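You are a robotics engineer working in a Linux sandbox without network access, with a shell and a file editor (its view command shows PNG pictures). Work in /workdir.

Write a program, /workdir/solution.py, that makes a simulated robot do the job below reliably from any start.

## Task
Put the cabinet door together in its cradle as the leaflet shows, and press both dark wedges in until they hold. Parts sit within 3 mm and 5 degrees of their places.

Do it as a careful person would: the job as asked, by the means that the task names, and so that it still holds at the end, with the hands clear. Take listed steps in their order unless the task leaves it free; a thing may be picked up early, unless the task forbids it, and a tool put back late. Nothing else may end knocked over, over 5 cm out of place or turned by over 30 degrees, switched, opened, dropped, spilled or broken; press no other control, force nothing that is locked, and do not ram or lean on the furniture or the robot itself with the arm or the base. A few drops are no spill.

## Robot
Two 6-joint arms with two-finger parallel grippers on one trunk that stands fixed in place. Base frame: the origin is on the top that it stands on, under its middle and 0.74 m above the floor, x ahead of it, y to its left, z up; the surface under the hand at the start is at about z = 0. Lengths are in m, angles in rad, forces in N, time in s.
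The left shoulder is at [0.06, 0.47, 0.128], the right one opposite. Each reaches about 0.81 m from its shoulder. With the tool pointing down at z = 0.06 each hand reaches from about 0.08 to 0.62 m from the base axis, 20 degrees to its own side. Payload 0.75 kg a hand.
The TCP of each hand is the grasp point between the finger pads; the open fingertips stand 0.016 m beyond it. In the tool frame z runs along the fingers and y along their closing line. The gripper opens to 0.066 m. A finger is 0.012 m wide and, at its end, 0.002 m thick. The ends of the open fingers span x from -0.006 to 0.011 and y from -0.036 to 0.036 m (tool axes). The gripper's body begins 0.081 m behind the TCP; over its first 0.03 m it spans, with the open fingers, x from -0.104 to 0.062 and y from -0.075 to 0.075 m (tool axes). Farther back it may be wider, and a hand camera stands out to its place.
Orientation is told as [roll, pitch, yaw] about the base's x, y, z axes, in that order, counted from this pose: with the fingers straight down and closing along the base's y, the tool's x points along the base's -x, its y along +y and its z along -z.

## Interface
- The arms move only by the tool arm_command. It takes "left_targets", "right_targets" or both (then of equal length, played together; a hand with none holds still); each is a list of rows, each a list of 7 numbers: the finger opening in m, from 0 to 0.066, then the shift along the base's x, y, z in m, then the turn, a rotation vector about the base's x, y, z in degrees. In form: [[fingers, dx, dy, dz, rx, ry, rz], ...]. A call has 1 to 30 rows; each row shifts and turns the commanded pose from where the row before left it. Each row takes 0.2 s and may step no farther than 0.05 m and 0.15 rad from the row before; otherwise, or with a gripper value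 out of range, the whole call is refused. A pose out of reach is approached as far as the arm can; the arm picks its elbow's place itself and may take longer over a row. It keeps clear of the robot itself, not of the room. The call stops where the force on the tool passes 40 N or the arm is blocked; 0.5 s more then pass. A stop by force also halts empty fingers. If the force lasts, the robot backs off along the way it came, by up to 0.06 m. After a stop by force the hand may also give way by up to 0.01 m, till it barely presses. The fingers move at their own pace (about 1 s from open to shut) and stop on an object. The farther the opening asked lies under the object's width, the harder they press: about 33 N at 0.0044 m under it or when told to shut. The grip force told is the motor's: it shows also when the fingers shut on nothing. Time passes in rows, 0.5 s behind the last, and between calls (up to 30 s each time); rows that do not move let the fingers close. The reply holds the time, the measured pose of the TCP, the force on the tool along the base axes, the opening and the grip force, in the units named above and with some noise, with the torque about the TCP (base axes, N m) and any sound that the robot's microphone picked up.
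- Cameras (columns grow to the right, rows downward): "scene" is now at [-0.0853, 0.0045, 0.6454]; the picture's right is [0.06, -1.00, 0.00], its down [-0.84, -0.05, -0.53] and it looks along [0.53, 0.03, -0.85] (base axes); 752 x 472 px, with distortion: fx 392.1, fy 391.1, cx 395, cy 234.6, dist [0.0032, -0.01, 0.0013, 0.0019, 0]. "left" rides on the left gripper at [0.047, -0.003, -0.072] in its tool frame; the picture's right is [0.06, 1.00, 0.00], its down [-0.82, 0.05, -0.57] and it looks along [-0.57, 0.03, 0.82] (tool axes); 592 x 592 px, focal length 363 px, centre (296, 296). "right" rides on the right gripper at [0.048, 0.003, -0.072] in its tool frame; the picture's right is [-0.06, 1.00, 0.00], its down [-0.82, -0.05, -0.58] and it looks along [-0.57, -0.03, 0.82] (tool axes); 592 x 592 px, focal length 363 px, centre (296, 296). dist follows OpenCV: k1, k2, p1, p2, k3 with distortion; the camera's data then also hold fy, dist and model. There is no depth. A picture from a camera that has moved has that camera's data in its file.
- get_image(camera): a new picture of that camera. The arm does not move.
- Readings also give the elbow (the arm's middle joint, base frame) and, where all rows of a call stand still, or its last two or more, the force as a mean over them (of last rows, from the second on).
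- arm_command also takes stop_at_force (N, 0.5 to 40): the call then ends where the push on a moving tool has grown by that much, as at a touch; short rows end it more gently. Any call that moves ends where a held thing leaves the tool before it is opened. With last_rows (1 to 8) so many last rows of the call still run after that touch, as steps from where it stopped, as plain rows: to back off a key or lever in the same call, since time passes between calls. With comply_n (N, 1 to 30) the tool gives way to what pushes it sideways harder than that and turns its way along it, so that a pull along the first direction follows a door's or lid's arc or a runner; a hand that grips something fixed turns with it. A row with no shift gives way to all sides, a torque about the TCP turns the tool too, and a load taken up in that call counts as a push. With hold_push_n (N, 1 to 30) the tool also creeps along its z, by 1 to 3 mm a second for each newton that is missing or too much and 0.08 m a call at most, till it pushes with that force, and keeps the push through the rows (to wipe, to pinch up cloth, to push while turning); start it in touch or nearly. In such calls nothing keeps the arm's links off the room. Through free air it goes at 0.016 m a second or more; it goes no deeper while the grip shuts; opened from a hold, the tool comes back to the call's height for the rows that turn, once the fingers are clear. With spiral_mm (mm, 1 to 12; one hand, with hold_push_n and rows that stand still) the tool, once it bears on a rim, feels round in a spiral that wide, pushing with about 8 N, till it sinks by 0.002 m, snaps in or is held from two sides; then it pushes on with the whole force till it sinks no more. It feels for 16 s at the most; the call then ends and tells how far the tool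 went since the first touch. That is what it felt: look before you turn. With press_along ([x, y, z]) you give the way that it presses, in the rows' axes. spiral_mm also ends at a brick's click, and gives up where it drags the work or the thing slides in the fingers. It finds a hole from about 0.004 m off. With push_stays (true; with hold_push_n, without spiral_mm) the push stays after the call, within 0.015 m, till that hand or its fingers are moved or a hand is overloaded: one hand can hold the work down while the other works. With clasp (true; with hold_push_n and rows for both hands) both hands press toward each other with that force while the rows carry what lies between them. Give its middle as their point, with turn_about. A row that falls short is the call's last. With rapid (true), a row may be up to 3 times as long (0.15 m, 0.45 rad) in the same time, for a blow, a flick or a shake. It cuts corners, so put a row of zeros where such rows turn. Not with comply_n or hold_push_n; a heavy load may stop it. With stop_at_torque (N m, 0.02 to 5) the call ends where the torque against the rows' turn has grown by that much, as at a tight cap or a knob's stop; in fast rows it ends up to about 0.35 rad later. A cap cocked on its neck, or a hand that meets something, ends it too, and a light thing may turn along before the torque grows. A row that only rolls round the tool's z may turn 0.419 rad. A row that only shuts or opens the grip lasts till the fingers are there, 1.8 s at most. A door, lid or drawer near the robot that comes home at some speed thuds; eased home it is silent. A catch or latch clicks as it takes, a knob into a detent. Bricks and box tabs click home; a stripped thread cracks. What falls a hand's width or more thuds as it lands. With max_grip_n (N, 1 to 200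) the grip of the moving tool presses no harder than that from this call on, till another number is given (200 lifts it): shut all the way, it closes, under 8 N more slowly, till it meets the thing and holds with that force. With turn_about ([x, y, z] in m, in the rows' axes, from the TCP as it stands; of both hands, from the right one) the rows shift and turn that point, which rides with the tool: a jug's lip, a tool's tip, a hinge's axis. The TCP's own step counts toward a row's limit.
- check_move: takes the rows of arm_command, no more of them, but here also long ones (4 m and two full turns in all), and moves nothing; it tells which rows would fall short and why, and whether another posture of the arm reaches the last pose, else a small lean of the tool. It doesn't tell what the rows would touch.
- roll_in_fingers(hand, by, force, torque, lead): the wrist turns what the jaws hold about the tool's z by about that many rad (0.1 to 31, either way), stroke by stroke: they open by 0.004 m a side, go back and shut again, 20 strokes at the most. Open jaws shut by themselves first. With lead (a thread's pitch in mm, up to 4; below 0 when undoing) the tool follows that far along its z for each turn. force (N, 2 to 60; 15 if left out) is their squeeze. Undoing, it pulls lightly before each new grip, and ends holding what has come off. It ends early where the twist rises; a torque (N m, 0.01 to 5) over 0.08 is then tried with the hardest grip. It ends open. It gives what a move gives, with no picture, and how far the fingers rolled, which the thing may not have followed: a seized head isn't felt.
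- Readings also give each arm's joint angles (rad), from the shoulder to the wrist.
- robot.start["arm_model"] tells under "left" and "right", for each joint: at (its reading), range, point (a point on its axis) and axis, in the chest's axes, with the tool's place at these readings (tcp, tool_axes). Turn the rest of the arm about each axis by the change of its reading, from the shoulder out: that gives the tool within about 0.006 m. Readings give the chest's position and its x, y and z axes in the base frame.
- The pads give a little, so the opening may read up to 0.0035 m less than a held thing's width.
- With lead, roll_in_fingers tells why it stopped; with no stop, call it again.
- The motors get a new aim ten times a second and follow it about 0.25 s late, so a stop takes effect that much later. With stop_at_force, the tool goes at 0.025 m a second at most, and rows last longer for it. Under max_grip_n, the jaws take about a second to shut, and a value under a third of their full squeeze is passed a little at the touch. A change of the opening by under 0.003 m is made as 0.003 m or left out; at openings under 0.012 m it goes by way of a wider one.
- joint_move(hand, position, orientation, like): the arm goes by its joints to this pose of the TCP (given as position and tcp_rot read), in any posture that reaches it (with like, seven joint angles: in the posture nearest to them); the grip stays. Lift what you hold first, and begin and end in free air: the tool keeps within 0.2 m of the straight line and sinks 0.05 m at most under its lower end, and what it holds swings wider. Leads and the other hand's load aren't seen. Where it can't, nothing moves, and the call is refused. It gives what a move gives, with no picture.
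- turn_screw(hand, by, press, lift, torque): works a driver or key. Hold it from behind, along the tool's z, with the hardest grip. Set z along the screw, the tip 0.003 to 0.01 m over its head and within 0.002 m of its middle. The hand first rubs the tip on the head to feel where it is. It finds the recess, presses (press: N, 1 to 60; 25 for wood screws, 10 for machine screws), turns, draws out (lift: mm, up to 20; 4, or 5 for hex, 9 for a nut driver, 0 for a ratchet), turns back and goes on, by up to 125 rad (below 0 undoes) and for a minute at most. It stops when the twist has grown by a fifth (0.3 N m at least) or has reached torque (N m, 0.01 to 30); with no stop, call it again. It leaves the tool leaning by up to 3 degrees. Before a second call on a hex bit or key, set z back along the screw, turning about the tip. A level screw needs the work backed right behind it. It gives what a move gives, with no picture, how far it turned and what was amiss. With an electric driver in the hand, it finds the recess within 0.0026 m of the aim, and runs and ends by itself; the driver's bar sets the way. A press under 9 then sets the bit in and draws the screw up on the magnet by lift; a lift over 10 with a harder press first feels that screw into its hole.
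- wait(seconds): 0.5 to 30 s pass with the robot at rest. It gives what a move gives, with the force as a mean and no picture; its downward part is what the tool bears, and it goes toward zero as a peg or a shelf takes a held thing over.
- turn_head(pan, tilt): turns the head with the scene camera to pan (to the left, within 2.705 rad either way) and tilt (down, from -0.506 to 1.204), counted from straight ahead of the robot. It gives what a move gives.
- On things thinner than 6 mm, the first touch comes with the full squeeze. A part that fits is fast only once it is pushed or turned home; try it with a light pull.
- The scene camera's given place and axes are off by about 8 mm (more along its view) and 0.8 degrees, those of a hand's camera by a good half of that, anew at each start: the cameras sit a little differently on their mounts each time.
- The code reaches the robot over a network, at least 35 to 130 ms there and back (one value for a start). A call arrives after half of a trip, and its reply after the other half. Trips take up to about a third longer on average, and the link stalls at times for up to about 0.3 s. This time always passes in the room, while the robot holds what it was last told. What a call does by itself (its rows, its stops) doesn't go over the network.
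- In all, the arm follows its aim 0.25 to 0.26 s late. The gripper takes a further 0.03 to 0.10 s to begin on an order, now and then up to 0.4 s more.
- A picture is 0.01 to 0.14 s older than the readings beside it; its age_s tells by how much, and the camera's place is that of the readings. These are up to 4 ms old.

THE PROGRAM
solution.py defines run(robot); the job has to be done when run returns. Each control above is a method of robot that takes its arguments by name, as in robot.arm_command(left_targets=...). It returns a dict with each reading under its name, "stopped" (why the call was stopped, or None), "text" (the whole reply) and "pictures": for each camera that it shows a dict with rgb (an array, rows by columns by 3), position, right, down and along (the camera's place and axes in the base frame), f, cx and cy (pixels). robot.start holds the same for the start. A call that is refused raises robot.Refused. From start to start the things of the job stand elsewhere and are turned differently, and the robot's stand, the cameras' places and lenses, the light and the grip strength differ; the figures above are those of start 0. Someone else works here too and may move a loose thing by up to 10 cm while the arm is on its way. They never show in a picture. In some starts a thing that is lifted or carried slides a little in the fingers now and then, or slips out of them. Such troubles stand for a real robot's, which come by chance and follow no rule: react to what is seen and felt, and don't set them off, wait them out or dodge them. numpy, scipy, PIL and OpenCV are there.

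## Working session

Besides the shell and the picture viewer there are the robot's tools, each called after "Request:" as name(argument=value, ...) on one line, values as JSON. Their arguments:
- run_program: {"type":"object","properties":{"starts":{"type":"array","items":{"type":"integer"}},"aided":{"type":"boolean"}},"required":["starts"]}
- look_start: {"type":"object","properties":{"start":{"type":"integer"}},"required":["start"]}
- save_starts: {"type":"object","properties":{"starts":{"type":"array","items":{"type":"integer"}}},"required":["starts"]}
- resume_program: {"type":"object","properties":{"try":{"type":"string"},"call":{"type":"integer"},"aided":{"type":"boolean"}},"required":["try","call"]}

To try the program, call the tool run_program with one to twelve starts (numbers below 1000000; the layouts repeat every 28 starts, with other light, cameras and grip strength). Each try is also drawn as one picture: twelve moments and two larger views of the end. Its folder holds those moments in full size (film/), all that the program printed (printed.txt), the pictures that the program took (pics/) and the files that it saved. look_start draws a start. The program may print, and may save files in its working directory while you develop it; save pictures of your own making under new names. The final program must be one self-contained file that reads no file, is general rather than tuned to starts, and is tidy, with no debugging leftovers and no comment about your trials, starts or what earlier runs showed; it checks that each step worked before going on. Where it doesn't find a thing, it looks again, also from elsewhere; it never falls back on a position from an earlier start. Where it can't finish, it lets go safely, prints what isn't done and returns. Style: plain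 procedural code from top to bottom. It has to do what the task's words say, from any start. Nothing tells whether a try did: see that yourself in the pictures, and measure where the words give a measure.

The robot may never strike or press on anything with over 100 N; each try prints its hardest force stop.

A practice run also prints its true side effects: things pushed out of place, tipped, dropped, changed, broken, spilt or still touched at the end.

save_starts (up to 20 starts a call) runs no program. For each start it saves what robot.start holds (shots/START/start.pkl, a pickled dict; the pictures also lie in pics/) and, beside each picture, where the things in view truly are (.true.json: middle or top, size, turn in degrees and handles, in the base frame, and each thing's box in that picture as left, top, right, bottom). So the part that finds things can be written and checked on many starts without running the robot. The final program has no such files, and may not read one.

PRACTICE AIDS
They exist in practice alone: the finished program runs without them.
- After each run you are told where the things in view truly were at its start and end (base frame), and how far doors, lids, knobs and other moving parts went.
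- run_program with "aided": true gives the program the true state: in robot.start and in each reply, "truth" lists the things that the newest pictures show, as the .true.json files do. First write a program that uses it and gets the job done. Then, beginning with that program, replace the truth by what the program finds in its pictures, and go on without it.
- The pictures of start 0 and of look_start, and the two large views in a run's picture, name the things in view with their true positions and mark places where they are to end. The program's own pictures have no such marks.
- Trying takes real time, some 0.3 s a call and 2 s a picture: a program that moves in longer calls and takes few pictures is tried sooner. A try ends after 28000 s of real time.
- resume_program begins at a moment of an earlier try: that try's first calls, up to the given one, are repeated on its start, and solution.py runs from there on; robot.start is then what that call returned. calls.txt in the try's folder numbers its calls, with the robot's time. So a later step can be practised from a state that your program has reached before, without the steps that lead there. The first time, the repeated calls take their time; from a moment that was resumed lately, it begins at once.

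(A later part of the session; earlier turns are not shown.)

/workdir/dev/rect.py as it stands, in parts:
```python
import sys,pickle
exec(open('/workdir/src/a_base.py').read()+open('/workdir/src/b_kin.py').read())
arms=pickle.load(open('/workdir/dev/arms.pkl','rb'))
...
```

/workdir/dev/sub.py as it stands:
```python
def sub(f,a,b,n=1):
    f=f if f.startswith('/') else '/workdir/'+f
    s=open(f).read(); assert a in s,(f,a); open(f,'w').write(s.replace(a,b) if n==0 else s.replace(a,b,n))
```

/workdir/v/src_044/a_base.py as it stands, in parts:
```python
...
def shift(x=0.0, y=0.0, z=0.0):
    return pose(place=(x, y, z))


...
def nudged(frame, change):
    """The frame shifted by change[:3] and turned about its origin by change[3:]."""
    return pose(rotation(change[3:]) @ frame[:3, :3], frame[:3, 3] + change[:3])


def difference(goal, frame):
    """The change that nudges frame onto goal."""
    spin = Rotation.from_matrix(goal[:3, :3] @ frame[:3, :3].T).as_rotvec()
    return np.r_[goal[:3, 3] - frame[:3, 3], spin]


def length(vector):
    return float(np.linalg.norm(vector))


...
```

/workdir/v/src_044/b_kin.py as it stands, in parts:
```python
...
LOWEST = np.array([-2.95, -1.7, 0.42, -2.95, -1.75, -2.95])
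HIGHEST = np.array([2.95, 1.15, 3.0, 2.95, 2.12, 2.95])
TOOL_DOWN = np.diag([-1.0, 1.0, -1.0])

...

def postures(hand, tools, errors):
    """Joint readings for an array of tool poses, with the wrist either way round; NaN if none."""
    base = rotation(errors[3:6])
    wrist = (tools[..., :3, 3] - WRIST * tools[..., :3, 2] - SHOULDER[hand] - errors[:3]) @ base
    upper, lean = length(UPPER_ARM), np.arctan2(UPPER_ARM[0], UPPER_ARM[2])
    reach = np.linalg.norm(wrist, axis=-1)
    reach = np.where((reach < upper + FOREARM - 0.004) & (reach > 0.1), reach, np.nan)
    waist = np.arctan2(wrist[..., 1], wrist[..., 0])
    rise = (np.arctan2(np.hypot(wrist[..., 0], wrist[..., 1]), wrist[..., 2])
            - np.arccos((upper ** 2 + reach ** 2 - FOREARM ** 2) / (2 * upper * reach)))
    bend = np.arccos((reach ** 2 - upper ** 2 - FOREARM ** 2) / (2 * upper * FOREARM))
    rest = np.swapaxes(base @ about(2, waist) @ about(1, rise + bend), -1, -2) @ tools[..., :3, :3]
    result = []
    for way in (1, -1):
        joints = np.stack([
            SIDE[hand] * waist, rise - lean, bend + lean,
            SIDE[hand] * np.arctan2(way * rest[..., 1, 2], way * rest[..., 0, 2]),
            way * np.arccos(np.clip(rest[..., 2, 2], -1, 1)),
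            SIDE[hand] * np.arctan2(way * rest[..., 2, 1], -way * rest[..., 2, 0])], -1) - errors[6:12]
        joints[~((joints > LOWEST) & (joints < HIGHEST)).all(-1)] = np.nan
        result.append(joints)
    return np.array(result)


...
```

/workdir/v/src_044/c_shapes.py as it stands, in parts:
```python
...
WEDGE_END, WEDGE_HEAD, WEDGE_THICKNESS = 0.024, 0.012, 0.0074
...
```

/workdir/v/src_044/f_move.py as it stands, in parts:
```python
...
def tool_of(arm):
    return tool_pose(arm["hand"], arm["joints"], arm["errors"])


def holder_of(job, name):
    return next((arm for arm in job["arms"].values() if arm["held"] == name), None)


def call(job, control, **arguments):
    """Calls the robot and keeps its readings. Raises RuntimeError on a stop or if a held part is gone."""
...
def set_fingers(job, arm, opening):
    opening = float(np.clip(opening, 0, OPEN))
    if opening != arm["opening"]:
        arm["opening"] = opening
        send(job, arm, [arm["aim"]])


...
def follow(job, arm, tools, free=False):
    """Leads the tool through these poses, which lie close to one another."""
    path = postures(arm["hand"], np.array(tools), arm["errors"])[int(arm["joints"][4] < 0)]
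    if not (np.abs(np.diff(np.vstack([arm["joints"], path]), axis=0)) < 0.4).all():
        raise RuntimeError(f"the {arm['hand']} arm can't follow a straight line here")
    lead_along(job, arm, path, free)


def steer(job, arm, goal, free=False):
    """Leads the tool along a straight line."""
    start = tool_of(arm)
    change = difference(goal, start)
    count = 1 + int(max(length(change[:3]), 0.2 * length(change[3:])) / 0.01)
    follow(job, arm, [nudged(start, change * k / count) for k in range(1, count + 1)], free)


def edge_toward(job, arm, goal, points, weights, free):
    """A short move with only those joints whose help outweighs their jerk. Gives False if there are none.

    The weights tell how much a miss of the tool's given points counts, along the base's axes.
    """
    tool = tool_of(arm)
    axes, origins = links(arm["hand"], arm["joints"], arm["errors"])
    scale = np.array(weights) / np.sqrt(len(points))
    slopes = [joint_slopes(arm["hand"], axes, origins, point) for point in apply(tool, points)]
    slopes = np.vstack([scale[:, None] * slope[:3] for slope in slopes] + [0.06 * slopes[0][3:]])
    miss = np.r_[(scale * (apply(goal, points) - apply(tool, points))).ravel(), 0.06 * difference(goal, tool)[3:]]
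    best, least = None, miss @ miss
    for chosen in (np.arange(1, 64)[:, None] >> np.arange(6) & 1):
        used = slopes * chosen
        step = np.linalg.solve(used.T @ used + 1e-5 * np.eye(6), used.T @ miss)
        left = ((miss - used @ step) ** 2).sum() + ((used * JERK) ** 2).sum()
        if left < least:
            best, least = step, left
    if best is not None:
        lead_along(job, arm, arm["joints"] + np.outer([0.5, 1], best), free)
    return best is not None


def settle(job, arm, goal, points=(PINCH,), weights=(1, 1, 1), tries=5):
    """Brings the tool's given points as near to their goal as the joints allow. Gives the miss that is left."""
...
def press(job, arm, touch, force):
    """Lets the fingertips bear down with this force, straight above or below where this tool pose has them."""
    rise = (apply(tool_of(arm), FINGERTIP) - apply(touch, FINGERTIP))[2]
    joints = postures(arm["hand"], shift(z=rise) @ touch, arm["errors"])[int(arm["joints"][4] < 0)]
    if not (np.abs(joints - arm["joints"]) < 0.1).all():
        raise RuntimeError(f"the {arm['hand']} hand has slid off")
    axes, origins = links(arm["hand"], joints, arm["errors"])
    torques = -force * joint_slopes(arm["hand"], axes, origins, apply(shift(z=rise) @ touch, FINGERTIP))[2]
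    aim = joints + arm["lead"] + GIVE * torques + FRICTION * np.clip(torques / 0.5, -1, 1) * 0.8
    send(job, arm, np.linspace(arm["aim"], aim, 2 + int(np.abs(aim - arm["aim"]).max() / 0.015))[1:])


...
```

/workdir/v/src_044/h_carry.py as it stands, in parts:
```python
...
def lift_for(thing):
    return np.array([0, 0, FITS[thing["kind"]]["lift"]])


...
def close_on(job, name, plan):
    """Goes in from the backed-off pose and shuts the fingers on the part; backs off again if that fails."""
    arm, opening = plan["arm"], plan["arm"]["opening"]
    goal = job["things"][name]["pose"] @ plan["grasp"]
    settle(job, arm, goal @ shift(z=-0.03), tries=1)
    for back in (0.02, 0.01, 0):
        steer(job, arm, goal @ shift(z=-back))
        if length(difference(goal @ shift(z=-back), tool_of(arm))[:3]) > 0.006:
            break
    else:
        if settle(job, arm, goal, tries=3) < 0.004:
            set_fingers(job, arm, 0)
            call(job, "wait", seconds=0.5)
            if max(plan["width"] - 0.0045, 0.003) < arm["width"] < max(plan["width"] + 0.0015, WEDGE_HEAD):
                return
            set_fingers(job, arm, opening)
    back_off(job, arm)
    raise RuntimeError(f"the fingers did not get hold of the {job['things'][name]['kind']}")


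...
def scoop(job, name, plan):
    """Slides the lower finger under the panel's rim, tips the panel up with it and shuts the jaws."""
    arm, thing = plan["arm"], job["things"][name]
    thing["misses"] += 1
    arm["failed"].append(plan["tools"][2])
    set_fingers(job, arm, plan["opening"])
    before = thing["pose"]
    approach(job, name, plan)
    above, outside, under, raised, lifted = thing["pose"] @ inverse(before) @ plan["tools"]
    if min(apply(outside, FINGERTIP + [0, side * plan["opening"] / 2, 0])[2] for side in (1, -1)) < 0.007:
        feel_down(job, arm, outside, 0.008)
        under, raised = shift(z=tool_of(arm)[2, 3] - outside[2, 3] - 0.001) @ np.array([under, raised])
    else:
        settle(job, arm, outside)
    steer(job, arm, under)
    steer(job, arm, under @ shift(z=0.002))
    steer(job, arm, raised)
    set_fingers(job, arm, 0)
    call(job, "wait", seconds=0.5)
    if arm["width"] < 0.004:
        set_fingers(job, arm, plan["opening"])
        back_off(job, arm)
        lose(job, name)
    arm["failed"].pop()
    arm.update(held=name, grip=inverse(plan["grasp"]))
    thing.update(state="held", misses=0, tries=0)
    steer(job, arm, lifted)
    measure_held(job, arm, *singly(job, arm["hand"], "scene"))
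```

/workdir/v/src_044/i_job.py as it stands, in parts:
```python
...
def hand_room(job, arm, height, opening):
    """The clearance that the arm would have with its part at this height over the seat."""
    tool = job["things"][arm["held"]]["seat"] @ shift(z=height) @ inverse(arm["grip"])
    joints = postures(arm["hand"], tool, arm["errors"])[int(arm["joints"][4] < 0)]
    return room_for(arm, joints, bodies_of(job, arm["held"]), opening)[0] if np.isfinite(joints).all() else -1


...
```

View /workdir/v/a.png

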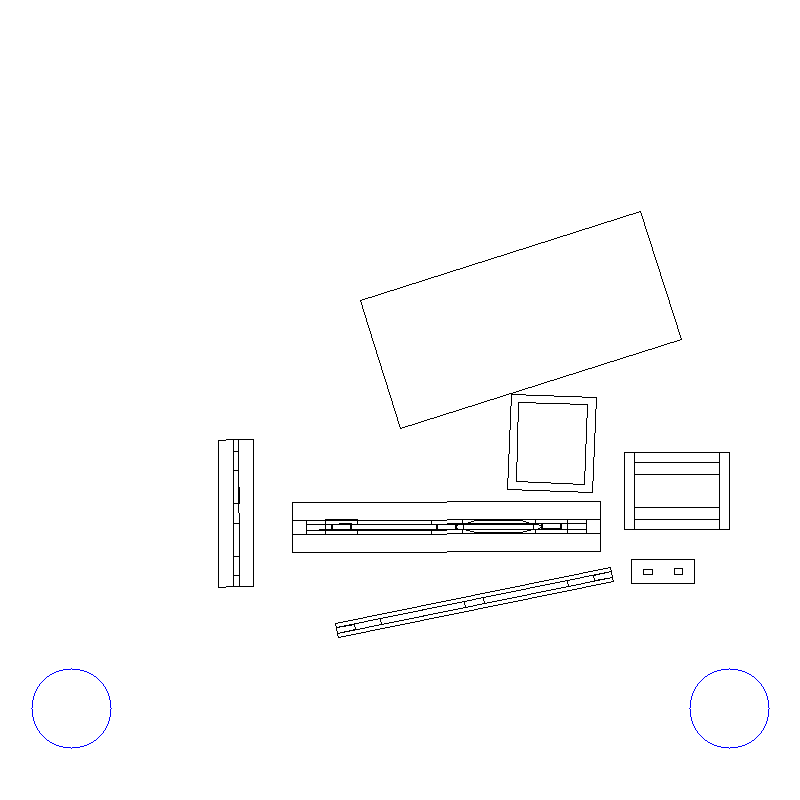

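```bash
cd /workdir; export OMP_NUM_THREADS=1 OPENBLAS_NUM_THREADS=1; cat dev/sub.py; cat > /tmp/ed.py <<'E'
exec(open('/workdir/dev/sub.py').read())
sub('src/b_kin.py','''def postures(hand, tools, errors):
    """Joint readings for an array of tool poses, with the wrist either way round; NaN if none."""''','''def postures(hand, tools, errors, beyond=0.0):
    """Joint readings for an array of tool poses, with the wrist either way round; NaN if none is within the limits."""''')
sub('src/b_kin.py','''(joints > LOWEST) & (joints < HIGHEST)''','''(joints > LOWEST - beyond) & (joints < HIGHEST + beyond)''')
sub('src/b_kin.py','''TOOL_DOWN = ''','''RESERVE = 0.06          # how far a move that has begun may take a joint beyond these limits
TOOL_DOWN = ''')
sub('src/f_move.py','''    path = postures(arm["hand"], np.array(tools), arm["errors"])[int(arm["joints"][4] < 0)]
''','''    path = nearby_posture(arm, np.array(tools))
''')
sub('src/f_move.py','''    joints = postures(arm["hand"], shift(z=rise) @ touch, arm["errors"])[int(arm["joints"][4] < 0)]
''','''    joints = nearby_posture(arm, shift(z=rise) @ touch)
''')
sub('src/i_job.py','''    joints = postures(arm["hand"], tool, arm["errors"])[int(arm["joints"][4] < 0)]
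''','''    joints = nearby_posture(arm, tool)
''')
sub('src/f_move.py','''def holder_of(job, name):''','''def nearby_posture(arm, tools):
    """Joint readings for these tool poses, with the wrist the way round that it is now."""
    return postures(arm["hand"], tools, arm["errors"], RESERVE)[int(arm["joints"][4] < 0)]


def holder_of(job, name):''')
sub('src/f_move.py','''def edge_toward(''','''def advance(job, arm, goal, stages):
    """Leads the tool along a straight line in stages. Ends, and gives False, where something holds it back."""
    start = tool_of(arm)
    for share in np.arange(1, stages + 1) / stages:
        stage = nudged(start, difference(goal, start) * share)
        steer(job, arm, stage)
        if length(difference(stage, tool_of(arm))[:3]) > 0.006:
            return False
    return True


def edge_toward(''')
sub('src/h_carry.py','''    for back in (0.02, 0.01, 0):
        steer(job, arm, goal @ shift(z=-back))
        if length(difference(goal @ shift(z=-back), tool_of(arm))[:3]) > 0.006:
            break
    else:
        if settle(job, arm, goal, tries=3) < 0.004:
            set_fingers(job, arm, 0)
            call(job, "wait", seconds=0.5)
            if max(plan["width"] - 0.0045, 0.003) < arm["width"] < max(plan["width"] + 0.0015, WEDGE_HEAD):
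                return
            set_fingers(job, arm, opening)
''','''    if advance(job, arm, goal @ shift(z=-0.03), goal, 3) and settle(job, arm, goal, tries=3) < 0.004:
        set_fingers(job, arm, 0)
        call(job, "wait", seconds=0.5)
        if max(plan["width"] - 0.0045, 0.003) < arm["width"] < max(plan["width"] + 0.0015, WEDGE_HEAD):
            return
        set_fingers(job, arm, opening)
''')
sub('src/f_move.py','''def advance(job, arm, goal, stages):
    """Leads the tool along a straight line in stages. Ends, and gives False, where something holds it back."""
    start = tool_of(arm)
    for''','''def advance(job, arm, start, goal, stages):
    """Leads the tool along a straight line in stages. Ends, and gives False, where something holds it back."""
    for''')
sub('src/h_carry.py','''    steer(job, arm, raised)
    set_fingers(job, arm, 0)
''','''    if not advance(job, arm, under, raised, 4):
        lifted = shift(*lift_for(thing)) @ tool_of(arm)
    set_fingers(job, arm, 0)
''')
E
python /tmp/ed.py; awk 'length>120' src/*.py; grep -n "postures(" src/*.py; cat dev/build.sh; cat dev/fk.sh
```

```text
def sub(f,a,b,n=1):
    f=f if f.startswith('/') else '/workdir/'+f
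    s=open(f).read(); assert a in s,(f,a); open(f,'w').write(s.replace(a,b) if n==0 else s.replace(a,b,n))
src/b_kin.py:52:def postures(hand, tools, errors, beyond=0.0):
src/e_plan.py:126:    joints = postures(arm["hand"], tools, arm["errors"])
src/f_move.py:25:    return postures(arm["hand"], tools, arm["errors"], RESERVE)[int(arm["joints"][4] < 0)]
src/f_move.py:130:        path = postures(arm["hand"], tools, arm["errors"])[int(joints[4] < 0)]
#!/bin/bash
# build.sh            -> clean solution.py ; build.sh dbg [extra python line] -> with debug layer
cd /workdir
cat src/[a-z]_*.py > solution.py
if [ "$1" = dbg ]; then echo "" >> solution.py; echo "RESUME=None;DEAF={};RANDOM=0;WRONG={};TROUBLES=8;DROP={};STOP_AFTER=None;$2" >> solution.py; cat dev/z_debug.py >> solution.py; fi
python -c "import ast;ast.parse(open('solution.py').read())" && wc -l solution.py
#!/bin/bash
# fk.sh "a b c" "d e f"
cd /workdir; export OMP_NUM_THREADS=1 OPENBLAS_NUM_THREADS=1
(timeout 570 python dev/fake.py $1 > v/f1.txt 2>&1 &  timeout 570 python dev/fake.py $2 > v/f2.txt 2>&1; wait); cat v/f1.txt v/f2.txt | sed -E 's/\| cpu ([0-9]+).*/|\1/; s/ 14 pen-?0.00//; s/ -?0\.[0-9][0-9] ([0-9.]+)\]/ \1]/g' | cut -c1-330 | tail -n 45
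```

```bash
cd /workdir; export OMP_NUM_THREADS=1 OPENBLAS_NUM_THREADS=1; dev/fk.sh "0 10" "14 27" | cut -c1-200; dev/build.sh; cp -r src v/src_049
```

```text
0 [0.315 0.03 ] L(0.1) [end 0.1] L(0.5) [mid 0.1] L(1.8) <17 R> [end 0.1] R(0.5) [pan 0.2] v14 R(1.7) <13 L> [pan 0.0] v4 L(0.0) [upp 0.0] R(0.3) [wed 0.0] v6 L(0.9) [wed 0.0] v4 R(0.3) [wed 0.0] v6 |
10 [0.215 0.03 ] 14 pen-0.13 R(0.0) {down upper stile [ 0.38 -0.2   0.02]} L(0.1) <16 R> [end 0.0] L(0.5) <11 R> [mid 0.0] L(0.5) <15 R> [end 0.5] R(0.4) [pan 0.1] v6 R(1.7) <12 L> [pan 0.0] v6 R(0.0)
14 [ 0.315 -0.07 ] L(0.5) [end 0.1] L(1.0) [mid 0.1] R(0.8) <15 L> <13 R> [end 0.0] R(0.2) [pan 0.1] v10 R(2.0) <14 L> [pan 0.4] v12 R(0.0) [upp 0.0] R(0.3) [wed 0.0] v6 R(0.4) [wed 0.0] v4 |44
27 [0.315 0.03 ] L(0.1) <12 R> [end 0.0] L(0.5) <18 R> [end 0.0] {drag [0.08 0.03 0.  ]} L(0.5) [mid 0.1] R(0.5) [pan 0.2] v14 R(1.7) <13 L> [pan 0.0] v4 L(0.0) [upp 0.0] R(0.3) [wed 0.0] v6 L(0.9) [w
2630 solution.py
```

Request:
run_program(starts=[248,249,250,251,252,253,254,255,256,257,258,259])

```text
start 248: the program ran to its end; ended at 988 s after 859 calls; force stops 0; side effects: none; picture: runs/049_start248/film.png
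truly, at the start (base frame, m): upper stile middle [0.412, -0.113, 0.023], turned 109.0 degrees; end rail middle [0.329, 0.378, 0.01], turned 176.0 degrees; middle rail middle [0.123, -0.121, 0.01], turned -153.0 degrees; end rail middle [0.166, 0.123, 0.034], turned 100.0 degrees; raised panel middle [0.284, -0.4, 0.074], turned -90.0 degrees; raised panel middle [0.348, -0.4, 0.074], turned -90.0 degrees; dark wedge middle [0.2, -0.358, 0.028], turned -90.0 degrees; dark wedge middle [0.2, -0.402, 0.028], turned -90.0 degrees
truly, at the end (base frame, m): upper stile middle [0.265, -0.07, 0.2], turned -90.0 degrees; end rail middle [0.265, -0.22, 0.117], turned 90.0 degrees; middle rail middle [0.265, -0.07, 0.117], turned 90.0 degrees; end rail middle [0.265, 0.08, 0.117], turned -90.0 degrees; raised panel middle [0.265, -0.145, 0.116], turned -90.0 degrees; raised panel middle [0.265, 0.006, 0.116], turned -90.0 degrees; dark wedge middle [0.265, -0.239, 0.216], turned 90.0 degrees; dark wedge middle [0.265, 0.099, 0.216], turned 88.0 degrees
Trouble: a move was stopped: stopped (right hand): the held thing left the tool; the commanded pose is now the measured one.
Trouble: the rail slipped out of the hand.
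The door is together and both wedges hold.

start 249: the program ran to its end; ended at 1075 s after 886 calls; force stops 0; side effects: none; picture: runs/049_start249/film.png
truly, at the start (base frame, m): upper stile middle [0.147, 0.115, 0.023], turned 107.0 degrees; end rail middle [0.521, 0.3, 0.01], turned 47.0 degrees; middle rail middle [0.444, 0.054, 0.01], turned 151.0 degrees; end rail middle [0.39, 0.475, 0.01], turned -96.0 degrees; raised panel middle [0.334, -0.3, 0.074], turned -90.0 degrees; raised panel middle [0.398, -0.3, 0.074], turned -90.0 degrees; dark wedge middle [0.25, -0.258, 0.028], turned -90.0 degrees; dark wedge middle [0.25, -0.302, 0.028], turned -90.0 degrees; lower stile middle [0.315, 0.03, 0.035], turned -90.0 degrees; door leaflet middle [0.602, -0.07, 0.133], turned -98.0 degrees
truly, at the end (base frame, m): upper stile middle [0.315, 0.03, 0.2], turned 90.0 degrees; end rail middle [0.315, -0.12, 0.117], turned 90.0 degrees; middle rail middle [0.315, 0.03, 0.117], turned 90.0 degrees; end rail middle [0.315, 0.18, 0.117], turned -90.0 degrees; raised panel middle [0.315, -0.045, 0.116], turned -90.0 degrees; raised panel middle [0.315, 0.106, 0.116], turned -90.0 degrees; dark wedge middle [0.315, 0.199, 0.216], turned 89.0 degrees; dark wedge middle [0.315, -0.139, 0.216], turned -90.0 degrees
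Trouble: the upper stile slipped out of the hand.
Trouble: the left arm did not get to its posture.
The door is together and both wedges hold.

start 250: the program ran to its end; ended at 967 s after 880 calls; force stops 0; side effects: none; picture: runs/049_start250/film.png
truly, at the start (base frame, m): upper stile middle [0.199, -0.026, 0.023], turned -93.0 degrees; end rail middle [0.191, 0.223, 0.026], turned 131.0 degrees; middle rail middle [0.165, 0.261, 0.01], turned 85.0 degrees; end rail middle [0.429, 0.121, 0.01], turned 164.0 degrees; raised panel middle [0.334, -0.3, 0.074], turned -90.0 degrees; raised panel middle [0.398, -0.3, 0.074], turned -90.0 degrees; dark wedge middle [0.25, -0.258, 0.028], turned -90.0 degrees; dark wedge middle [0.25, -0.302, 0.028], turned -90.0 degrees; lower stile middle [0.315, 0.03, 0.035], turned -90.0 degrees; door leaflet middle [0.608, 0.092, 0.133], turned -82.0 degrees
truly, at the end (base frame, m): upper stile middle [0.315, 0.031, 0.2], turned -90.0 degrees; end rail middle [0.315, -0.119, 0.117], turned 90.0 degrees; middle rail middle [0.315, 0.03, 0.117], turned 90.0 degrees; end rail middle [0.315, 0.18, 0.117], turned -90.0 degrees; raised panel middle [0.315, -0.045, 0.116], turned -90.0 degrees; raised panel middle [0.315, 0.105, 0.116], turned -90.0 degrees; dark wedge middle [0.315, 0.2, 0.216], turned -89.0 degrees; dark wedge middle [0.315, -0.138, 0.216], turned -90.0 degrees
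The door is together and both wedges hold.

start 251: the program ran to its end; ended at 952 s after 860 calls; force stops 0; side effects: none; picture: runs/049_start251/film.png
truly, at the start (base frame, m): upper stile middle [0.195, 0.052, 0.023], turned -101.0 degrees; end rail middle [0.388, 0.106, 0.038], turned 97.0 degrees; middle rail middle [0.382, 0.041, 0.01], turned 4.0 degrees; end rail middle [0.486, 0.194, 0.01], turned 19.0 degrees; raised panel middle [0.334, -0.3, 0.074], turned -90.0 degrees; raised panel middle [0.398, -0.3, 0.074], turned -90.0 degrees; dark wedge middle [0.25, -0.258, 0.028], turned -90.0 degrees; dark wedge middle [0.25, -0.302, 0.028], turned -90.0 degrees; lower stile middle [0.315, 0.03, 0.035], turned -90.0 degrees; door leaflet middle [0.674, 0.095, 0.133], turned -91.0 degrees
truly, at the end (base frame, m): upper stile middle [0.315, 0.03, 0.2], turned -90.0 degrees; end rail middle [0.315, 0.18, 0.117], turned -90.0 degrees; middle rail middle [0.315, 0.03, 0.117], turned 90.0 degrees; end rail middle [0.315, -0.12, 0.117], turned 90.0 degrees; raised panel middle [0.315, -0.046, 0.116], turned -90.0 degrees; raised panel middle [0.315, 0.104, 0.116], turned -90.0 degrees; dark wedge middle [0.315, 0.199, 0.216], turned 90.0 degrees; dark wedge middle [0.315, -0.139, 0.216], turned 90.0 degrees
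The door is together and both wedges hold.

start 252: the program ran to its end; ended at 966 s after 823 calls; force stops 0; side effects: none; picture: runs/049_start252/film.png
truly, at the start (base frame, m): upper stile middle [0.475, 0.137, 0.023], turned -100.0 degrees; end rail middle [0.448, 0.208, 0.043], turned 74.0 degrees; middle rail middle [0.187, 0.164, 0.01], turned 46.0 degrees; end rail middle [0.315, 0.41, 0.01], turned 78.0 degrees; raised panel middle [0.334, -0.3, 0.074], turned -90.0 degrees; raised panel middle [0.398, -0.3, 0.074], turned -90.0 degrees; dark wedge middle [0.25, -0.258, 0.028], turned -90.0 degrees; dark wedge middle [0.25, -0.302, 0.028], turned -90.0 degrees; lower stile middle [0.315, 0.03, 0.035], turned -90.0 degrees; door leaflet middle [0.642, 0.056, 0.133], turned -90.0 degrees
truly, at the end (base frame, m): upper stile middle [0.315, 0.03, 0.2], turned 90.0 degrees; end rail middle [0.315, -0.12, 0.117], turned 90.0 degrees; middle rail middle [0.315, 0.03, 0.117], turned -90.0 degrees; end rail middle [0.315, 0.179, 0.117], turned -90.0 degrees; raised panel middle [0.315, -0.045, 0.116], turned -90.0 degrees; raised panel middle [0.315, 0.105, 0.116], turned 90.0 degrees; dark wedge middle [0.315, 0.199, 0.216], turned -92.0 degrees; dark wedge middle [0.315, -0.14, 0.216], turned 91.0 degrees
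Trouble: the rail is not where it was.
The door is together and both wedges hold.

start 253: the program ran to its end; ended at 969 s after 884 calls; force stops 0; side effects: none; picture: runs/049_start253/film.png
truly, at the start (base frame, m): upper stile middle [0.483, -0.077, 0.023], turned 104.0 degrees; end rail middle [0.159, 0.121, 0.01], turned 34.0 degrees; middle rail middle [0.33, 0.458, 0.01], turned 66.0 degrees; end rail middle [0.477, 0.244, 0.01], turned 161.0 degrees; raised panel middle [0.334, -0.3, 0.074], turned -90.0 degrees; raised panel middle [0.398, -0.3, 0.074], turned -90.0 degrees; dark wedge middle [0.25, -0.258, 0.028], turned -90.0 degrees; dark wedge middle [0.25, -0.302, 0.028], turned -90.0 degrees; lower stile middle [0.315, 0.03, 0.035], turned -90.0 degrees; door leaflet middle [0.675, 0.024, 0.133], turned -85.0 degrees
truly, at the end (base frame, m): upper stile middle [0.315, 0.03, 0.2], turned 90.0 degrees; end rail middle [0.315, -0.12, 0.117], turned 90.0 degrees; middle rail middle [0.315, 0.03, 0.117], turned 90.0 degrees; end rail middle [0.315, 0.18, 0.117], turned -90.0 degrees; raised panel middle [0.315, -0.045, 0.116], turned -90.0 degrees; raised panel middle [0.315, 0.105, 0.116], turned 90.0 degrees; dark wedge middle [0.315, 0.199, 0.216], turned 91.0 degrees; dark wedge middle [0.315, -0.139, 0.216], turned 90.0 degrees
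The door is together and both wedges hold.

start 254: the program ran to its end; ended at 1050 s after 945 calls; force stops 0; side effects: none; picture: runs/049_start254/film.png
truly, at the start (base frame, m): upper stile middle [0.195, -0.024, 0.023], turned 69.0 degrees; end rail middle [0.4, 0.162, 0.01], turned 160.0 degrees; middle rail middle [0.472, 0.24, 0.01], turned 9.0 degrees; end rail middle [0.16, 0.282, 0.01], turned 57.0 degrees; raised panel middle [0.334, -0.3, 0.074], turned -90.0 degrees; raised panel middle [0.398, -0.3, 0.074], turned -90.0 degrees; dark wedge middle [0.25, -0.258, 0.028], turned -90.0 degrees; dark wedge middle [0.25, -0.302, 0.028], turned -90.0 degrees; lower stile middle [0.315, 0.03, 0.035], turned -90.0 degrees; door leaflet middle [0.664, -0.02, 0.133], turned -85.0 degrees
truly, at the end (base frame, m): upper stile middle [0.315, 0.031, 0.2], turned -90.0 degrees; end rail middle [0.315, 0.18, 0.117], turned -90.0 degrees; middle rail middle [0.315, 0.03, 0.117], turned -90.0 degrees; end rail middle [0.315, -0.12, 0.117], turned 90.0 degrees; raised panel middle [0.315, -0.045, 0.116], turned -90.0 degrees; raised panel middle [0.315, 0.106, 0.116], turned -90.0 degrees; dark wedge middle [0.315, 0.2, 0.216], turned -90.0 degrees; dark wedge middle [0.315, -0.138, 0.216], turned 90.0 degrees
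Trouble: a move was stopped: stopped in row 4 (left hand): the held thing left the tool; the commanded pose is now the measured one.
Trouble: the rail slipped out of the hand.
Trouble: the rail is not where it was.
The door is together and both wedges hold.

start 255: the program ran to its end; ended at 918 s after 817 calls; force stops 0; side effects: none; picture: runs/049_start255/film.png
truly, at the start (base frame, m): upper stile middle [0.153, 0.011, 0.023], turned 104.0 degrees; end rail middle [0.428, 0.005, 0.01], turned 103.0 degrees; middle rail middle [0.317, 0.14, 0.032], turned -134.0 degrees; end rail middle [0.392, 0.118, 0.01], turned 46.0 degrees; raised panel middle [0.284, -0.35, 0.074], turned -90.0 degrees; raised panel middle [0.348, -0.35, 0.074], turned -90.0 degrees; dark wedge middle [0.2, -0.308, 0.028], turned -90.0 degrees; dark wedge middle [0.2, -0.352, 0.028], turned -90.0 degrees
truly, at the end (base frame, m): upper stile middle [0.265, -0.02, 0.2], turned 90.0 degrees; end rail middle [0.265, 0.13, 0.117], turned -90.0 degrees; middle rail middle [0.265, -0.02, 0.117], turned 90.0 degrees; end rail middle [0.265, -0.17, 0.117], turned 90.0 degrees; raised panel middle [0.265, -0.094, 0.116], turned -90.0 degrees; raised panel middle [0.265, 0.056, 0.116], turned -90.0 degrees; dark wedge middle [0.265, -0.189, 0.216], turned 90.0 degrees; dark wedge middle [0.264, 0.149, 0.216], turned 91.0 degrees
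The door is together and both wedges hold.

start 256: the program ran to its end; ended at 1300 s after 1122 calls; force stops 0; side effects: none; picture: runs/049_start256/film.png
truly, at the start (base frame, m): upper stile middle [0.179, 0.075, 0.023], turned 84.0 degrees; end rail middle [0.451, 0.088, 0.01], turned 142.0 degrees; middle rail middle [0.439, 0.183, 0.01], turned 137.0 degrees; end rail middle [0.418, 0.121, 0.03], turned -11.0 degrees; raised panel middle [0.334, -0.35, 0.074], turned -90.0 degrees; raised panel middle [0.398, -0.35, 0.074], turned -90.0 degrees; dark wedge middle [0.25, -0.308, 0.028], turned -90.0 degrees; dark wedge middle [0.25, -0.352, 0.028], turned -90.0 degrees; lower stile middle [0.315, -0.02, 0.035], turned -90.0 degrees; door leaflet middle [0.655, -0.042, 0.133], turned -88.0 degrees
truly, at the end (base frame, m): upper stile middle [0.315, -0.021, 0.2], turned 90.0 degrees; end rail middle [0.315, 0.129, 0.117], turned -90.0 degrees; middle rail middle [0.315, -0.021, 0.117], turned -90.0 degrees; end rail middle [0.315, -0.171, 0.117], turned 90.0 degrees; raised panel middle [0.315, -0.095, 0.116], turned -90.0 degrees; raised panel middle [0.315, 0.055, 0.116], turned -90.0 degrees; dark wedge middle [0.316, -0.19, 0.216], turned -92.0 degrees; dark wedge middle [0.315, 0.148, 0.216], turned 90.0 degrees
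Trouble: the rail slipped out of the hand.
Trouble: the rail has shifted.
The door is together and both wedges hold.

start 257: the program ran to its end; ended at 1039 s after 885 calls; force stops 0; side effects: none; picture: runs/049_start257/film.png
truly, at the start (base frame, m): upper stile middle [0.487, -0.116, 0.023], turned 99.0 degrees; end rail middle [0.503, 0.244, 0.01], turned -54.0 degrees; middle rail middle [0.462, 0.276, 0.01], turned -50.0 degrees; end rail middle [0.493, 0.083, 0.01], turned -152.0 degrees; raised panel middle [0.334, -0.3, 0.074], turned -90.0 degrees; raised panel middle [0.398, -0.3, 0.074], turned -90.0 degrees; dark wedge middle [0.25, -0.258, 0.028], turned -90.0 degrees; dark wedge middle [0.25, -0.302, 0.028], turned -90.0 degrees; lower stile middle [0.315, 0.03, 0.035], turned -90.0 degrees; door leaflet middle [0.673, 0.06, 0.133], turned -97.0 degrees
truly, at the end (base frame, m): upper stile middle [0.315, 0.03, 0.2], turned 90.0 degrees; end rail middle [0.315, 0.18, 0.117], turned -90.0 degrees; middle rail middle [0.315, 0.03, 0.117], turned -90.0 degrees; end rail middle [0.315, -0.119, 0.117], turned 90.0 degrees; raised panel middle [0.315, -0.045, 0.116], turned -90.0 degrees; raised panel middle [0.315, 0.105, 0.116], turned -90.0 degrees; dark wedge middle [0.315, 0.2, 0.216], turned 90.0 degrees; dark wedge middle [0.315, -0.139, 0.216], turned -90.0 degrees
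Trouble: the panel has shifted.
The door is together and both wedges hold.

start 258: the program ran to its end; ended at 992 s after 856 calls; force stops 0; side effects: none; picture: runs/049_start258/film.png
truly, at the start (base frame, m): upper stile middle [0.164, -0.016, 0.023], turned -86.0 degrees; end rail middle [0.446, 0.212, 0.01], turned 148.0 degrees; middle rail middle [0.279, 0.386, 0.01], turned 71.0 degrees; end rail middle [0.419, 0.056, 0.01], turned -50.0 degrees; raised panel middle [0.284, -0.35, 0.074], turned -90.0 degrees; raised panel middle [0.348, -0.35, 0.074], turned -90.0 degrees; dark wedge middle [0.2, -0.308, 0.028], turned -90.0 degrees; dark wedge middle [0.2, -0.352, 0.028], turned -90.0 degrees; lower stile middle [0.265, -0.02, 0.035], turned -90.0 degrees; door leaflet middle [0.645, -0.035, 0.133], turned -90.0 degrees
truly, at the end (base frame, m): upper stile middle [0.265, -0.02, 0.2], turned -90.0 degrees; end rail middle [0.265, -0.17, 0.117], turned 90.0 degrees; middle rail middle [0.265, -0.02, 0.117], turned 90.0 degrees; end rail middle [0.265, 0.13, 0.117], turned -90.0 degrees; raised panel middle [0.265, -0.095, 0.116], turned -90.0 degrees; raised panel middle [0.265, 0.055, 0.116], turned -90.0 degrees; dark wedge middle [0.265, -0.189, 0.216], turned 90.0 degrees; dark wedge middle [0.265, 0.149, 0.216], turned 89.0 degrees
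Trouble: the rail has shifted.
Trouble: the rail slipped out of the hand.
The door is together and both wedges hold.

start 259: the program ran to its end; ended at 1202 s after 992 calls; force stops 0; side effects: none; picture: runs/049_start259/film.png
truly, at the start (base frame, m): upper stile middle [0.088, 0.009, 0.023], turned -85.0 degrees; end rail middle [0.444, 0.182, 0.01], turned -65.0 degrees; middle rail middle [0.253, 0.361, 0.01], turned -83.0 degrees; end rail middle [0.336, 0.23, 0.01], turned 89.0 degrees; raised panel middle [0.234, -0.35, 0.074], turned -90.0 degrees; raised panel middle [0.298, -0.35, 0.074], turned -90.0 degrees; dark wedge middle [0.15, -0.308, 0.028], turned -90.0 degrees; dark wedge middle [0.15, -0.352, 0.028], turned -90.0 degrees; lower stile middle [0.215, -0.02, 0.035], turned -90.0 degrees; door leaflet middle [0.527, -0.146, 0.133], turned -73.0 degrees
truly, at the end (base frame, m): upper stile middle [0.215, -0.019, 0.2], turned -90.0 degrees; end rail middle [0.215, -0.169, 0.117], turned 90.0 degrees; middle rail middle [0.215, -0.02, 0.117], turned -90.0 degrees; end rail middle [0.215, 0.13, 0.117], turned -90.0 degrees; raised panel middle [0.215, -0.094, 0.116], turned -90.0 degrees; raised panel middle [0.215, 0.055, 0.116], turned -90.0 degrees; dark wedge middle [0.215, -0.188, 0.216], turned 90.0 degrees; dark wedge middle [0.215, 0.15, 0.216], turned 90.0 degrees
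Trouble: the rail is not where it was.
Trouble: the rail is not where it was.
Trouble: the upper stile slipped out of the hand.
Trouble: the upper stile is not where it was.
The door is together and both wedges hold.
```

View /workdir/runs/049_start259/film.png

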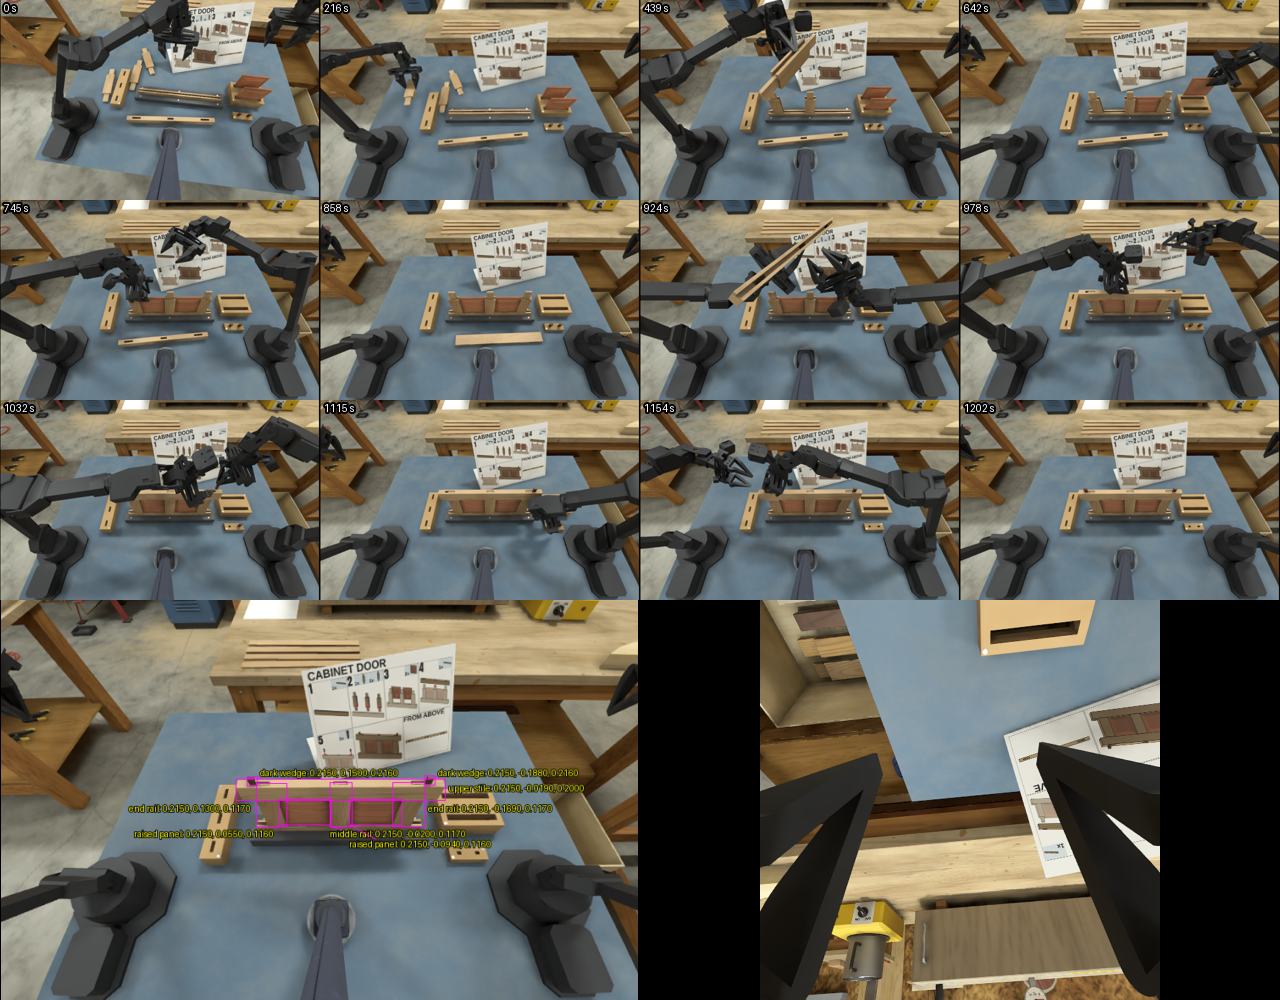

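```bash
cd /workdir; cp solution.py v/sol_049_clean.py; cat src/c_shapes.py | head -170
```

```text
# ---------------------------------------------------------------- shapes

UNKNOWN, TABLE, GREY, WOOD, RED, BROWN, WHITE, PAPER, ROBOT = range(9)
TABLE_AREA = np.array([[-0.12, -0.57], [0.74, 0.59]])

PITCH = 0.15            # from one mortise to the next
STILE_TOP = 0.057       # of the lower stile
RAIL_BODY, RAIL_END = 0.06, 0.104
RAIL_HEIGHT = STILE_TOP + RAIL_BODY
PANEL_HEIGHT = 0.116
UPPER_HEIGHT = RAIL_HEIGHT + RAIL_BODY + 0.0225
DOOR_TOP = UPPER_HEIGHT + 0.0225
WEDGE_END, WEDGE_HEAD, WEDGE_THICKNESS = 0.024, 0.012, 0.0074
RAILS = ("rail", "end rail", "middle rail")


def on_table(points, margin=0.0):
    return ((points[:, :2] > TABLE_AREA[0] + margin) & (points[:, :2] < TABLE_AREA[1] - margin)).all(1)


def box(x0, x1, y0, y1, z0, z1):
    """Corners of a box given in millimetres."""
    return np.unique([[x, y, z] for x in (x0, x1) for y in (y0, y1) for z in (z0, z1)], axis=0) / 1000


def block(x, y, z0, z1):
    return box(-x, x, -y, y, z0, z1)


def slotted(x, y, z0, z1, slot, ends, floor=None):
    """A bar along y with slots through it, between pairs of ends, and perhaps a groove."""
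    ends = [-y, *ends, y]
    return ([box(-x, -slot, -y, y, z0, z1), box(slot, x, -y, y, z0, z1)]
            + [box(-slot, slot, a, b, *(floor or (z0, z1))) for a, b in zip(ends[::2], ends[1::2])])


def drum(radius, z0, z1, x=0.0):
    angles = (np.arange(8) + 0.5) * np.pi / 4
    return np.array([[x + radius * np.cos(a), radius * np.sin(a), z]
                     for a in angles for z in (z0, z1)]) / 1000


def solid_of(solids, material, dots=()):
    """What the ray caster needs of a union of convex solids."""
    planes = [np.unique(np.round(ConvexHull(solid).equations, 6) + 0.0, axis=0) for solid in solids]
    most = max(map(len, planes))
    corners = np.vstack(solids)
    return {"solids": solids, "material": material, "dots": np.reshape(dots, (-1, 3)) / 1000,
            "planes": np.array([np.vstack([p] + [p[:1]] * (most - len(p))) for p in planes]),
            "low": corners.min(0), "high": corners.max(0),
            "boxes": np.array([[solid.min(0), solid.max(0)] for solid in solids])}


def within(shape, points, margin=0.0):
    planes = shape["planes"]
    return ((np.einsum("sfk,pk->psf", planes[..., :3], points) + planes[..., 3]).max(2) < margin).any(1)


def shape_of(solids, material, dots=()):
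    """A solid with points along its edges, for fitting, and over its skin, for finding."""
    shape = solid_of(solids, material, dots)
    points, ways = [], []
    for solid, planes in zip(solids, shape["planes"]):
        planes = np.unique(planes, axis=0)
        on = np.abs(solid @ planes[:, :3].T + planes[:, 3]) < 3e-6
        for i, j in zip(*np.triu_indices(len(solid), 1)):
            span = length(solid[i] - solid[j])
            if (on[i] & on[j]).sum() >= 2 and span > 0.003:
                count = max(2, round(min(span, np.sqrt(span * 0.03)) / 0.002))
                steps = 0.0008 + (span - 0.0016) * (np.arange(count) + 0.5) / count
                way = (solid[i] - solid[j]) / span
                points.append(solid[j] + steps[:, None] * way)
                ways.append(np.tile(way, (count, 1)))
    points, ways = np.vstack(points), np.vstack(ways)
    across = np.cross(ways, [0.53, 0.31, 0.79])
    across /= np.linalg.norm(across, axis=1)[:, None]
    buried = sum(within(shape, points + 1e-4 * (np.cos(a) * across + np.sin(a) * np.cross(ways, across)))
                 for a in (np.arange(48) + 0.37) * np.pi / 24)
    true_edge = (np.abs(buried - 24) > 1.5) & (buried < 47)
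    ring = np.array([[np.cos(a), np.sin(a), 0] for a in np.arange(10) * np.pi / 5])
    shape["points"] = np.vstack([points[true_edge]] + [dot + 0.0038 * ring for dot in shape["dots"]])
    shape["ways"] = np.vstack([ways[true_edge]] + [np.cross([0, 0, 1], ring)] * len(shape["dots"]))
    rim = 0.004 + 0.1 * np.median(shape["high"] - shape["low"])
    cloud = np.random.default_rng(0).uniform(shape["low"] - rim, shape["high"] + rim, (12000, 3))
    shape["skin"] = cloud[within(shape, cloud) & ~within(shape, cloud, -0.004)][:120]
    shape["halo"] = cloud[within(shape, cloud, rim) & ~within(shape, cloud, 0.003)][:120]
    return shape


def rail_solids(core):
    """A rail whose wood between the two lips spans core; the rest is groove."""
    tenons = [np.vstack([block(3.75, 13.5, 60 * end, 101.2 * end), block(1.85, 11.6, 104 * end, 104 * end)])
              for end in (-1, 1)]
    lips = [box(4 * face, 10 * face, -22.5, 22.5, -60, 60) for face in (-1, 1)]
    return lips + [box(-4, 4, *core, -60, 60)] + tenons


def make_shapes():
    mortises = [middle + side for middle in (-150, 0, 150) for side in (-13.75, 13.75)]
    cradle = [box(-36, -10, -220, 220, 0, 36), box(10, 36, -220, 220, 0, 36), block(10, 200, 0, 12),
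              box(-10, 10, 200, 220, 0, 36), box(-10, 10, -220, -200, 0, 36)]
    rail_rack = slotted(25, 105, 0, 46.4, 4.1, [m + s for m in (-75, 0, 75) for s in (-14, 14)])
    panel_rack = slotted(75, 55, 0, 49, 61, [-40.3, -23.7, 23.7, 40.3])
    panel = [np.vstack([block(3.4, 56.5, -64, 64), block(0.6, 60.5, -68, 68)]),
             np.vstack([block(3.4, 49.2, -56.7, 56.7), block(8, 32.5, -40, 40)])]
    leaflet = np.vstack([block(96, 210, 0, 0), box(60, 66, -210, 210, 265, 265)])
    return {
        "cradle": shape_of(cradle, GREY, [(x, y, 36) for x in (-24, 24) for y in (-190, 0, 190)]),
        "lower stile": shape_of(slotted(10, 200, 12, 57, 4, mortises, (12, 48)), WOOD),
        "rail rack": shape_of([solid[:, [1, 0, 2]] for solid in rail_rack], WOOD),
        "panel rack": shape_of([solid[:, [1, 0, 2]] for solid in panel_rack], WOOD),
        "wedge block": shape_of([block(17, 45, 0, 21)], WOOD),
        "leaflet": shape_of([leaflet], PAPER),
        "racks": shape_of([block(10, 200, 36, 57), box(-85, 125, 275, 325, 0, 46),
                           box(-5, 105, -405, -255, 0, 49), box(-82, -48, -355, -265, 0, 21)], WOOD),
        "rail": shape_of(rail_solids((-22.5, 22.5)), WOOD),
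        "end rail": shape_of(rail_solids((-22.5, 13.5)), WOOD),
        "middle rail": shape_of(rail_solids((-13.5, 13.5)), WOOD),
        "panel": shape_of(panel, RED),
        "upper stile": shape_of(slotted(10, 200, -22.5, 22.5, 4, [-174.3, *mortises[1:5], 174.3],
                                        (-13.5, 22.5)), WOOD),
        "wedge": shape_of([np.vstack([block(3.7, 6, 24, 24), block(3.7, 3, -24, -24)])], BROWN),
        "finger": solid_of([np.vstack([box(2, 8, -0.5, 3, 17, 17), box(-26, 28, 4, 25, -46, -53),
                                       box(-21, 22, 4, 26, -76, -76)])], ROBOT),
        "gripper": solid_of([box(-22, 23, -76, 76, -101, -74), box(-39, 23, -20, 20, -136, -74),
                             box(39, 63, -11, 11, -93, -72), box(-130, -39, -24, 28, -140, -92)], ROBOT),
        "wrist": solid_of([block(26, 28, -25, 66)], ROBOT),
        "forearm": solid_of([block(30, 45, -35, 90), block(20, 22, 90, 190), block(27, 35, 190, 320)], ROBOT),
        "upper arm": solid_of([block(32, 55, -35, 70), block(20, 22, 70, 310),
                               box(-20, 90, -45, 45, 268, 332)], ROBOT),
        "arm base": solid_of([drum(112, 0, 12), drum(62, 0, 150), box(-230, 0, -60, 60, 0, 70)], ROBOT),
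        "pole": solid_of([drum(50, 0, 45), block(35, 30, 45, 130),
                          np.vstack([block(22, 20, 130, 130), box(-170, -120, -20, 20, 420, 420)])], ROBOT),
        "head": solid_of([box(-200, -40, -80, 80, 440, 720)], ROBOT),
        "foot": solid_of([drum(60, 0, 55)], ROBOT),         # the robot won't let a hand come nearer to the pole's foot
        "plinth": solid_of([drum(112, 0, 78)], ROBOT),      # nor to its own arm's base
    }


SHAPES = make_shapes()

# The jig: where its racks are first looked for beside the cradle, and where they hold the panels and wedges.
CRADLE = {"cradle": (0, 0), "lower stile": (0, 0)}
RACKS = {"rail rack": (0.02, 0.30), "panel rack": (0.05, -0.33), "wedge block": (-0.065, -0.31)}
JIG = {**CRADLE, **RACKS}
STOCK = {"panel 1": ("panel rack", (-0.031, 0, 0.074)), "panel 2": ("panel rack", (0.033, 0, 0.074)),
         "wedge 1": ("wedge block", (0, 0.022, 0.028)), "wedge 2": ("wedge block", (0, -0.022, 0.028))}
POLE = [(SHAPES["pole"], pose())]


def base_of(arm):
    return SHAPES["arm base"], shift(*SHOULDER[arm["hand"]][:2] + arm["errors"][:2])


def hand_bodies(tool, opening):
    finger = shift(y=opening / 2)
    return [(SHAPES["finger"], tool @ finger), (SHAPES["finger"], tool @ np.diag([1, -1, 1, 1]) @ finger),
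            (SHAPES["gripper"], tool)]


def arm_bodies(arm, joints=None):
    """The arm, as it stands now or in the given posture, as shapes with their poses."""
    axes, origins = links(arm["hand"], arm["joints"] if joints is None else joints, arm["errors"])
    limbs = [(SHAPES[name], pose(axes[k], origins[k])) for name, k in (("wrist", 4), ("forearm", 2), ("upper arm", 1))]
    return hand_bodies(pose(axes[5], origins[5]), arm["width"]) + limbs + [base_of(arm)]
```

```bash
cd /workdir; ls runs/049_start249 | head; head -5 runs/049_start249/calls.txt | cut -c1-300; wc -l runs/049_start249/calls.txt; cat runs/049_start249/printed.txt
```

```text
calls.txt
film
film.png
pics
printed.txt
solution.py
1 1.4 s joint_move
2 2.6 s joint_move
3 4.1 s joint_move
4 5.5 s joint_move
5 7.1 s joint_move
877 runs/049_start249/calls.txt
Trouble: the upper stile slipped out of the hand.
Trouble: the left arm did not get to its posture.
The door is together and both wedges hold.
```

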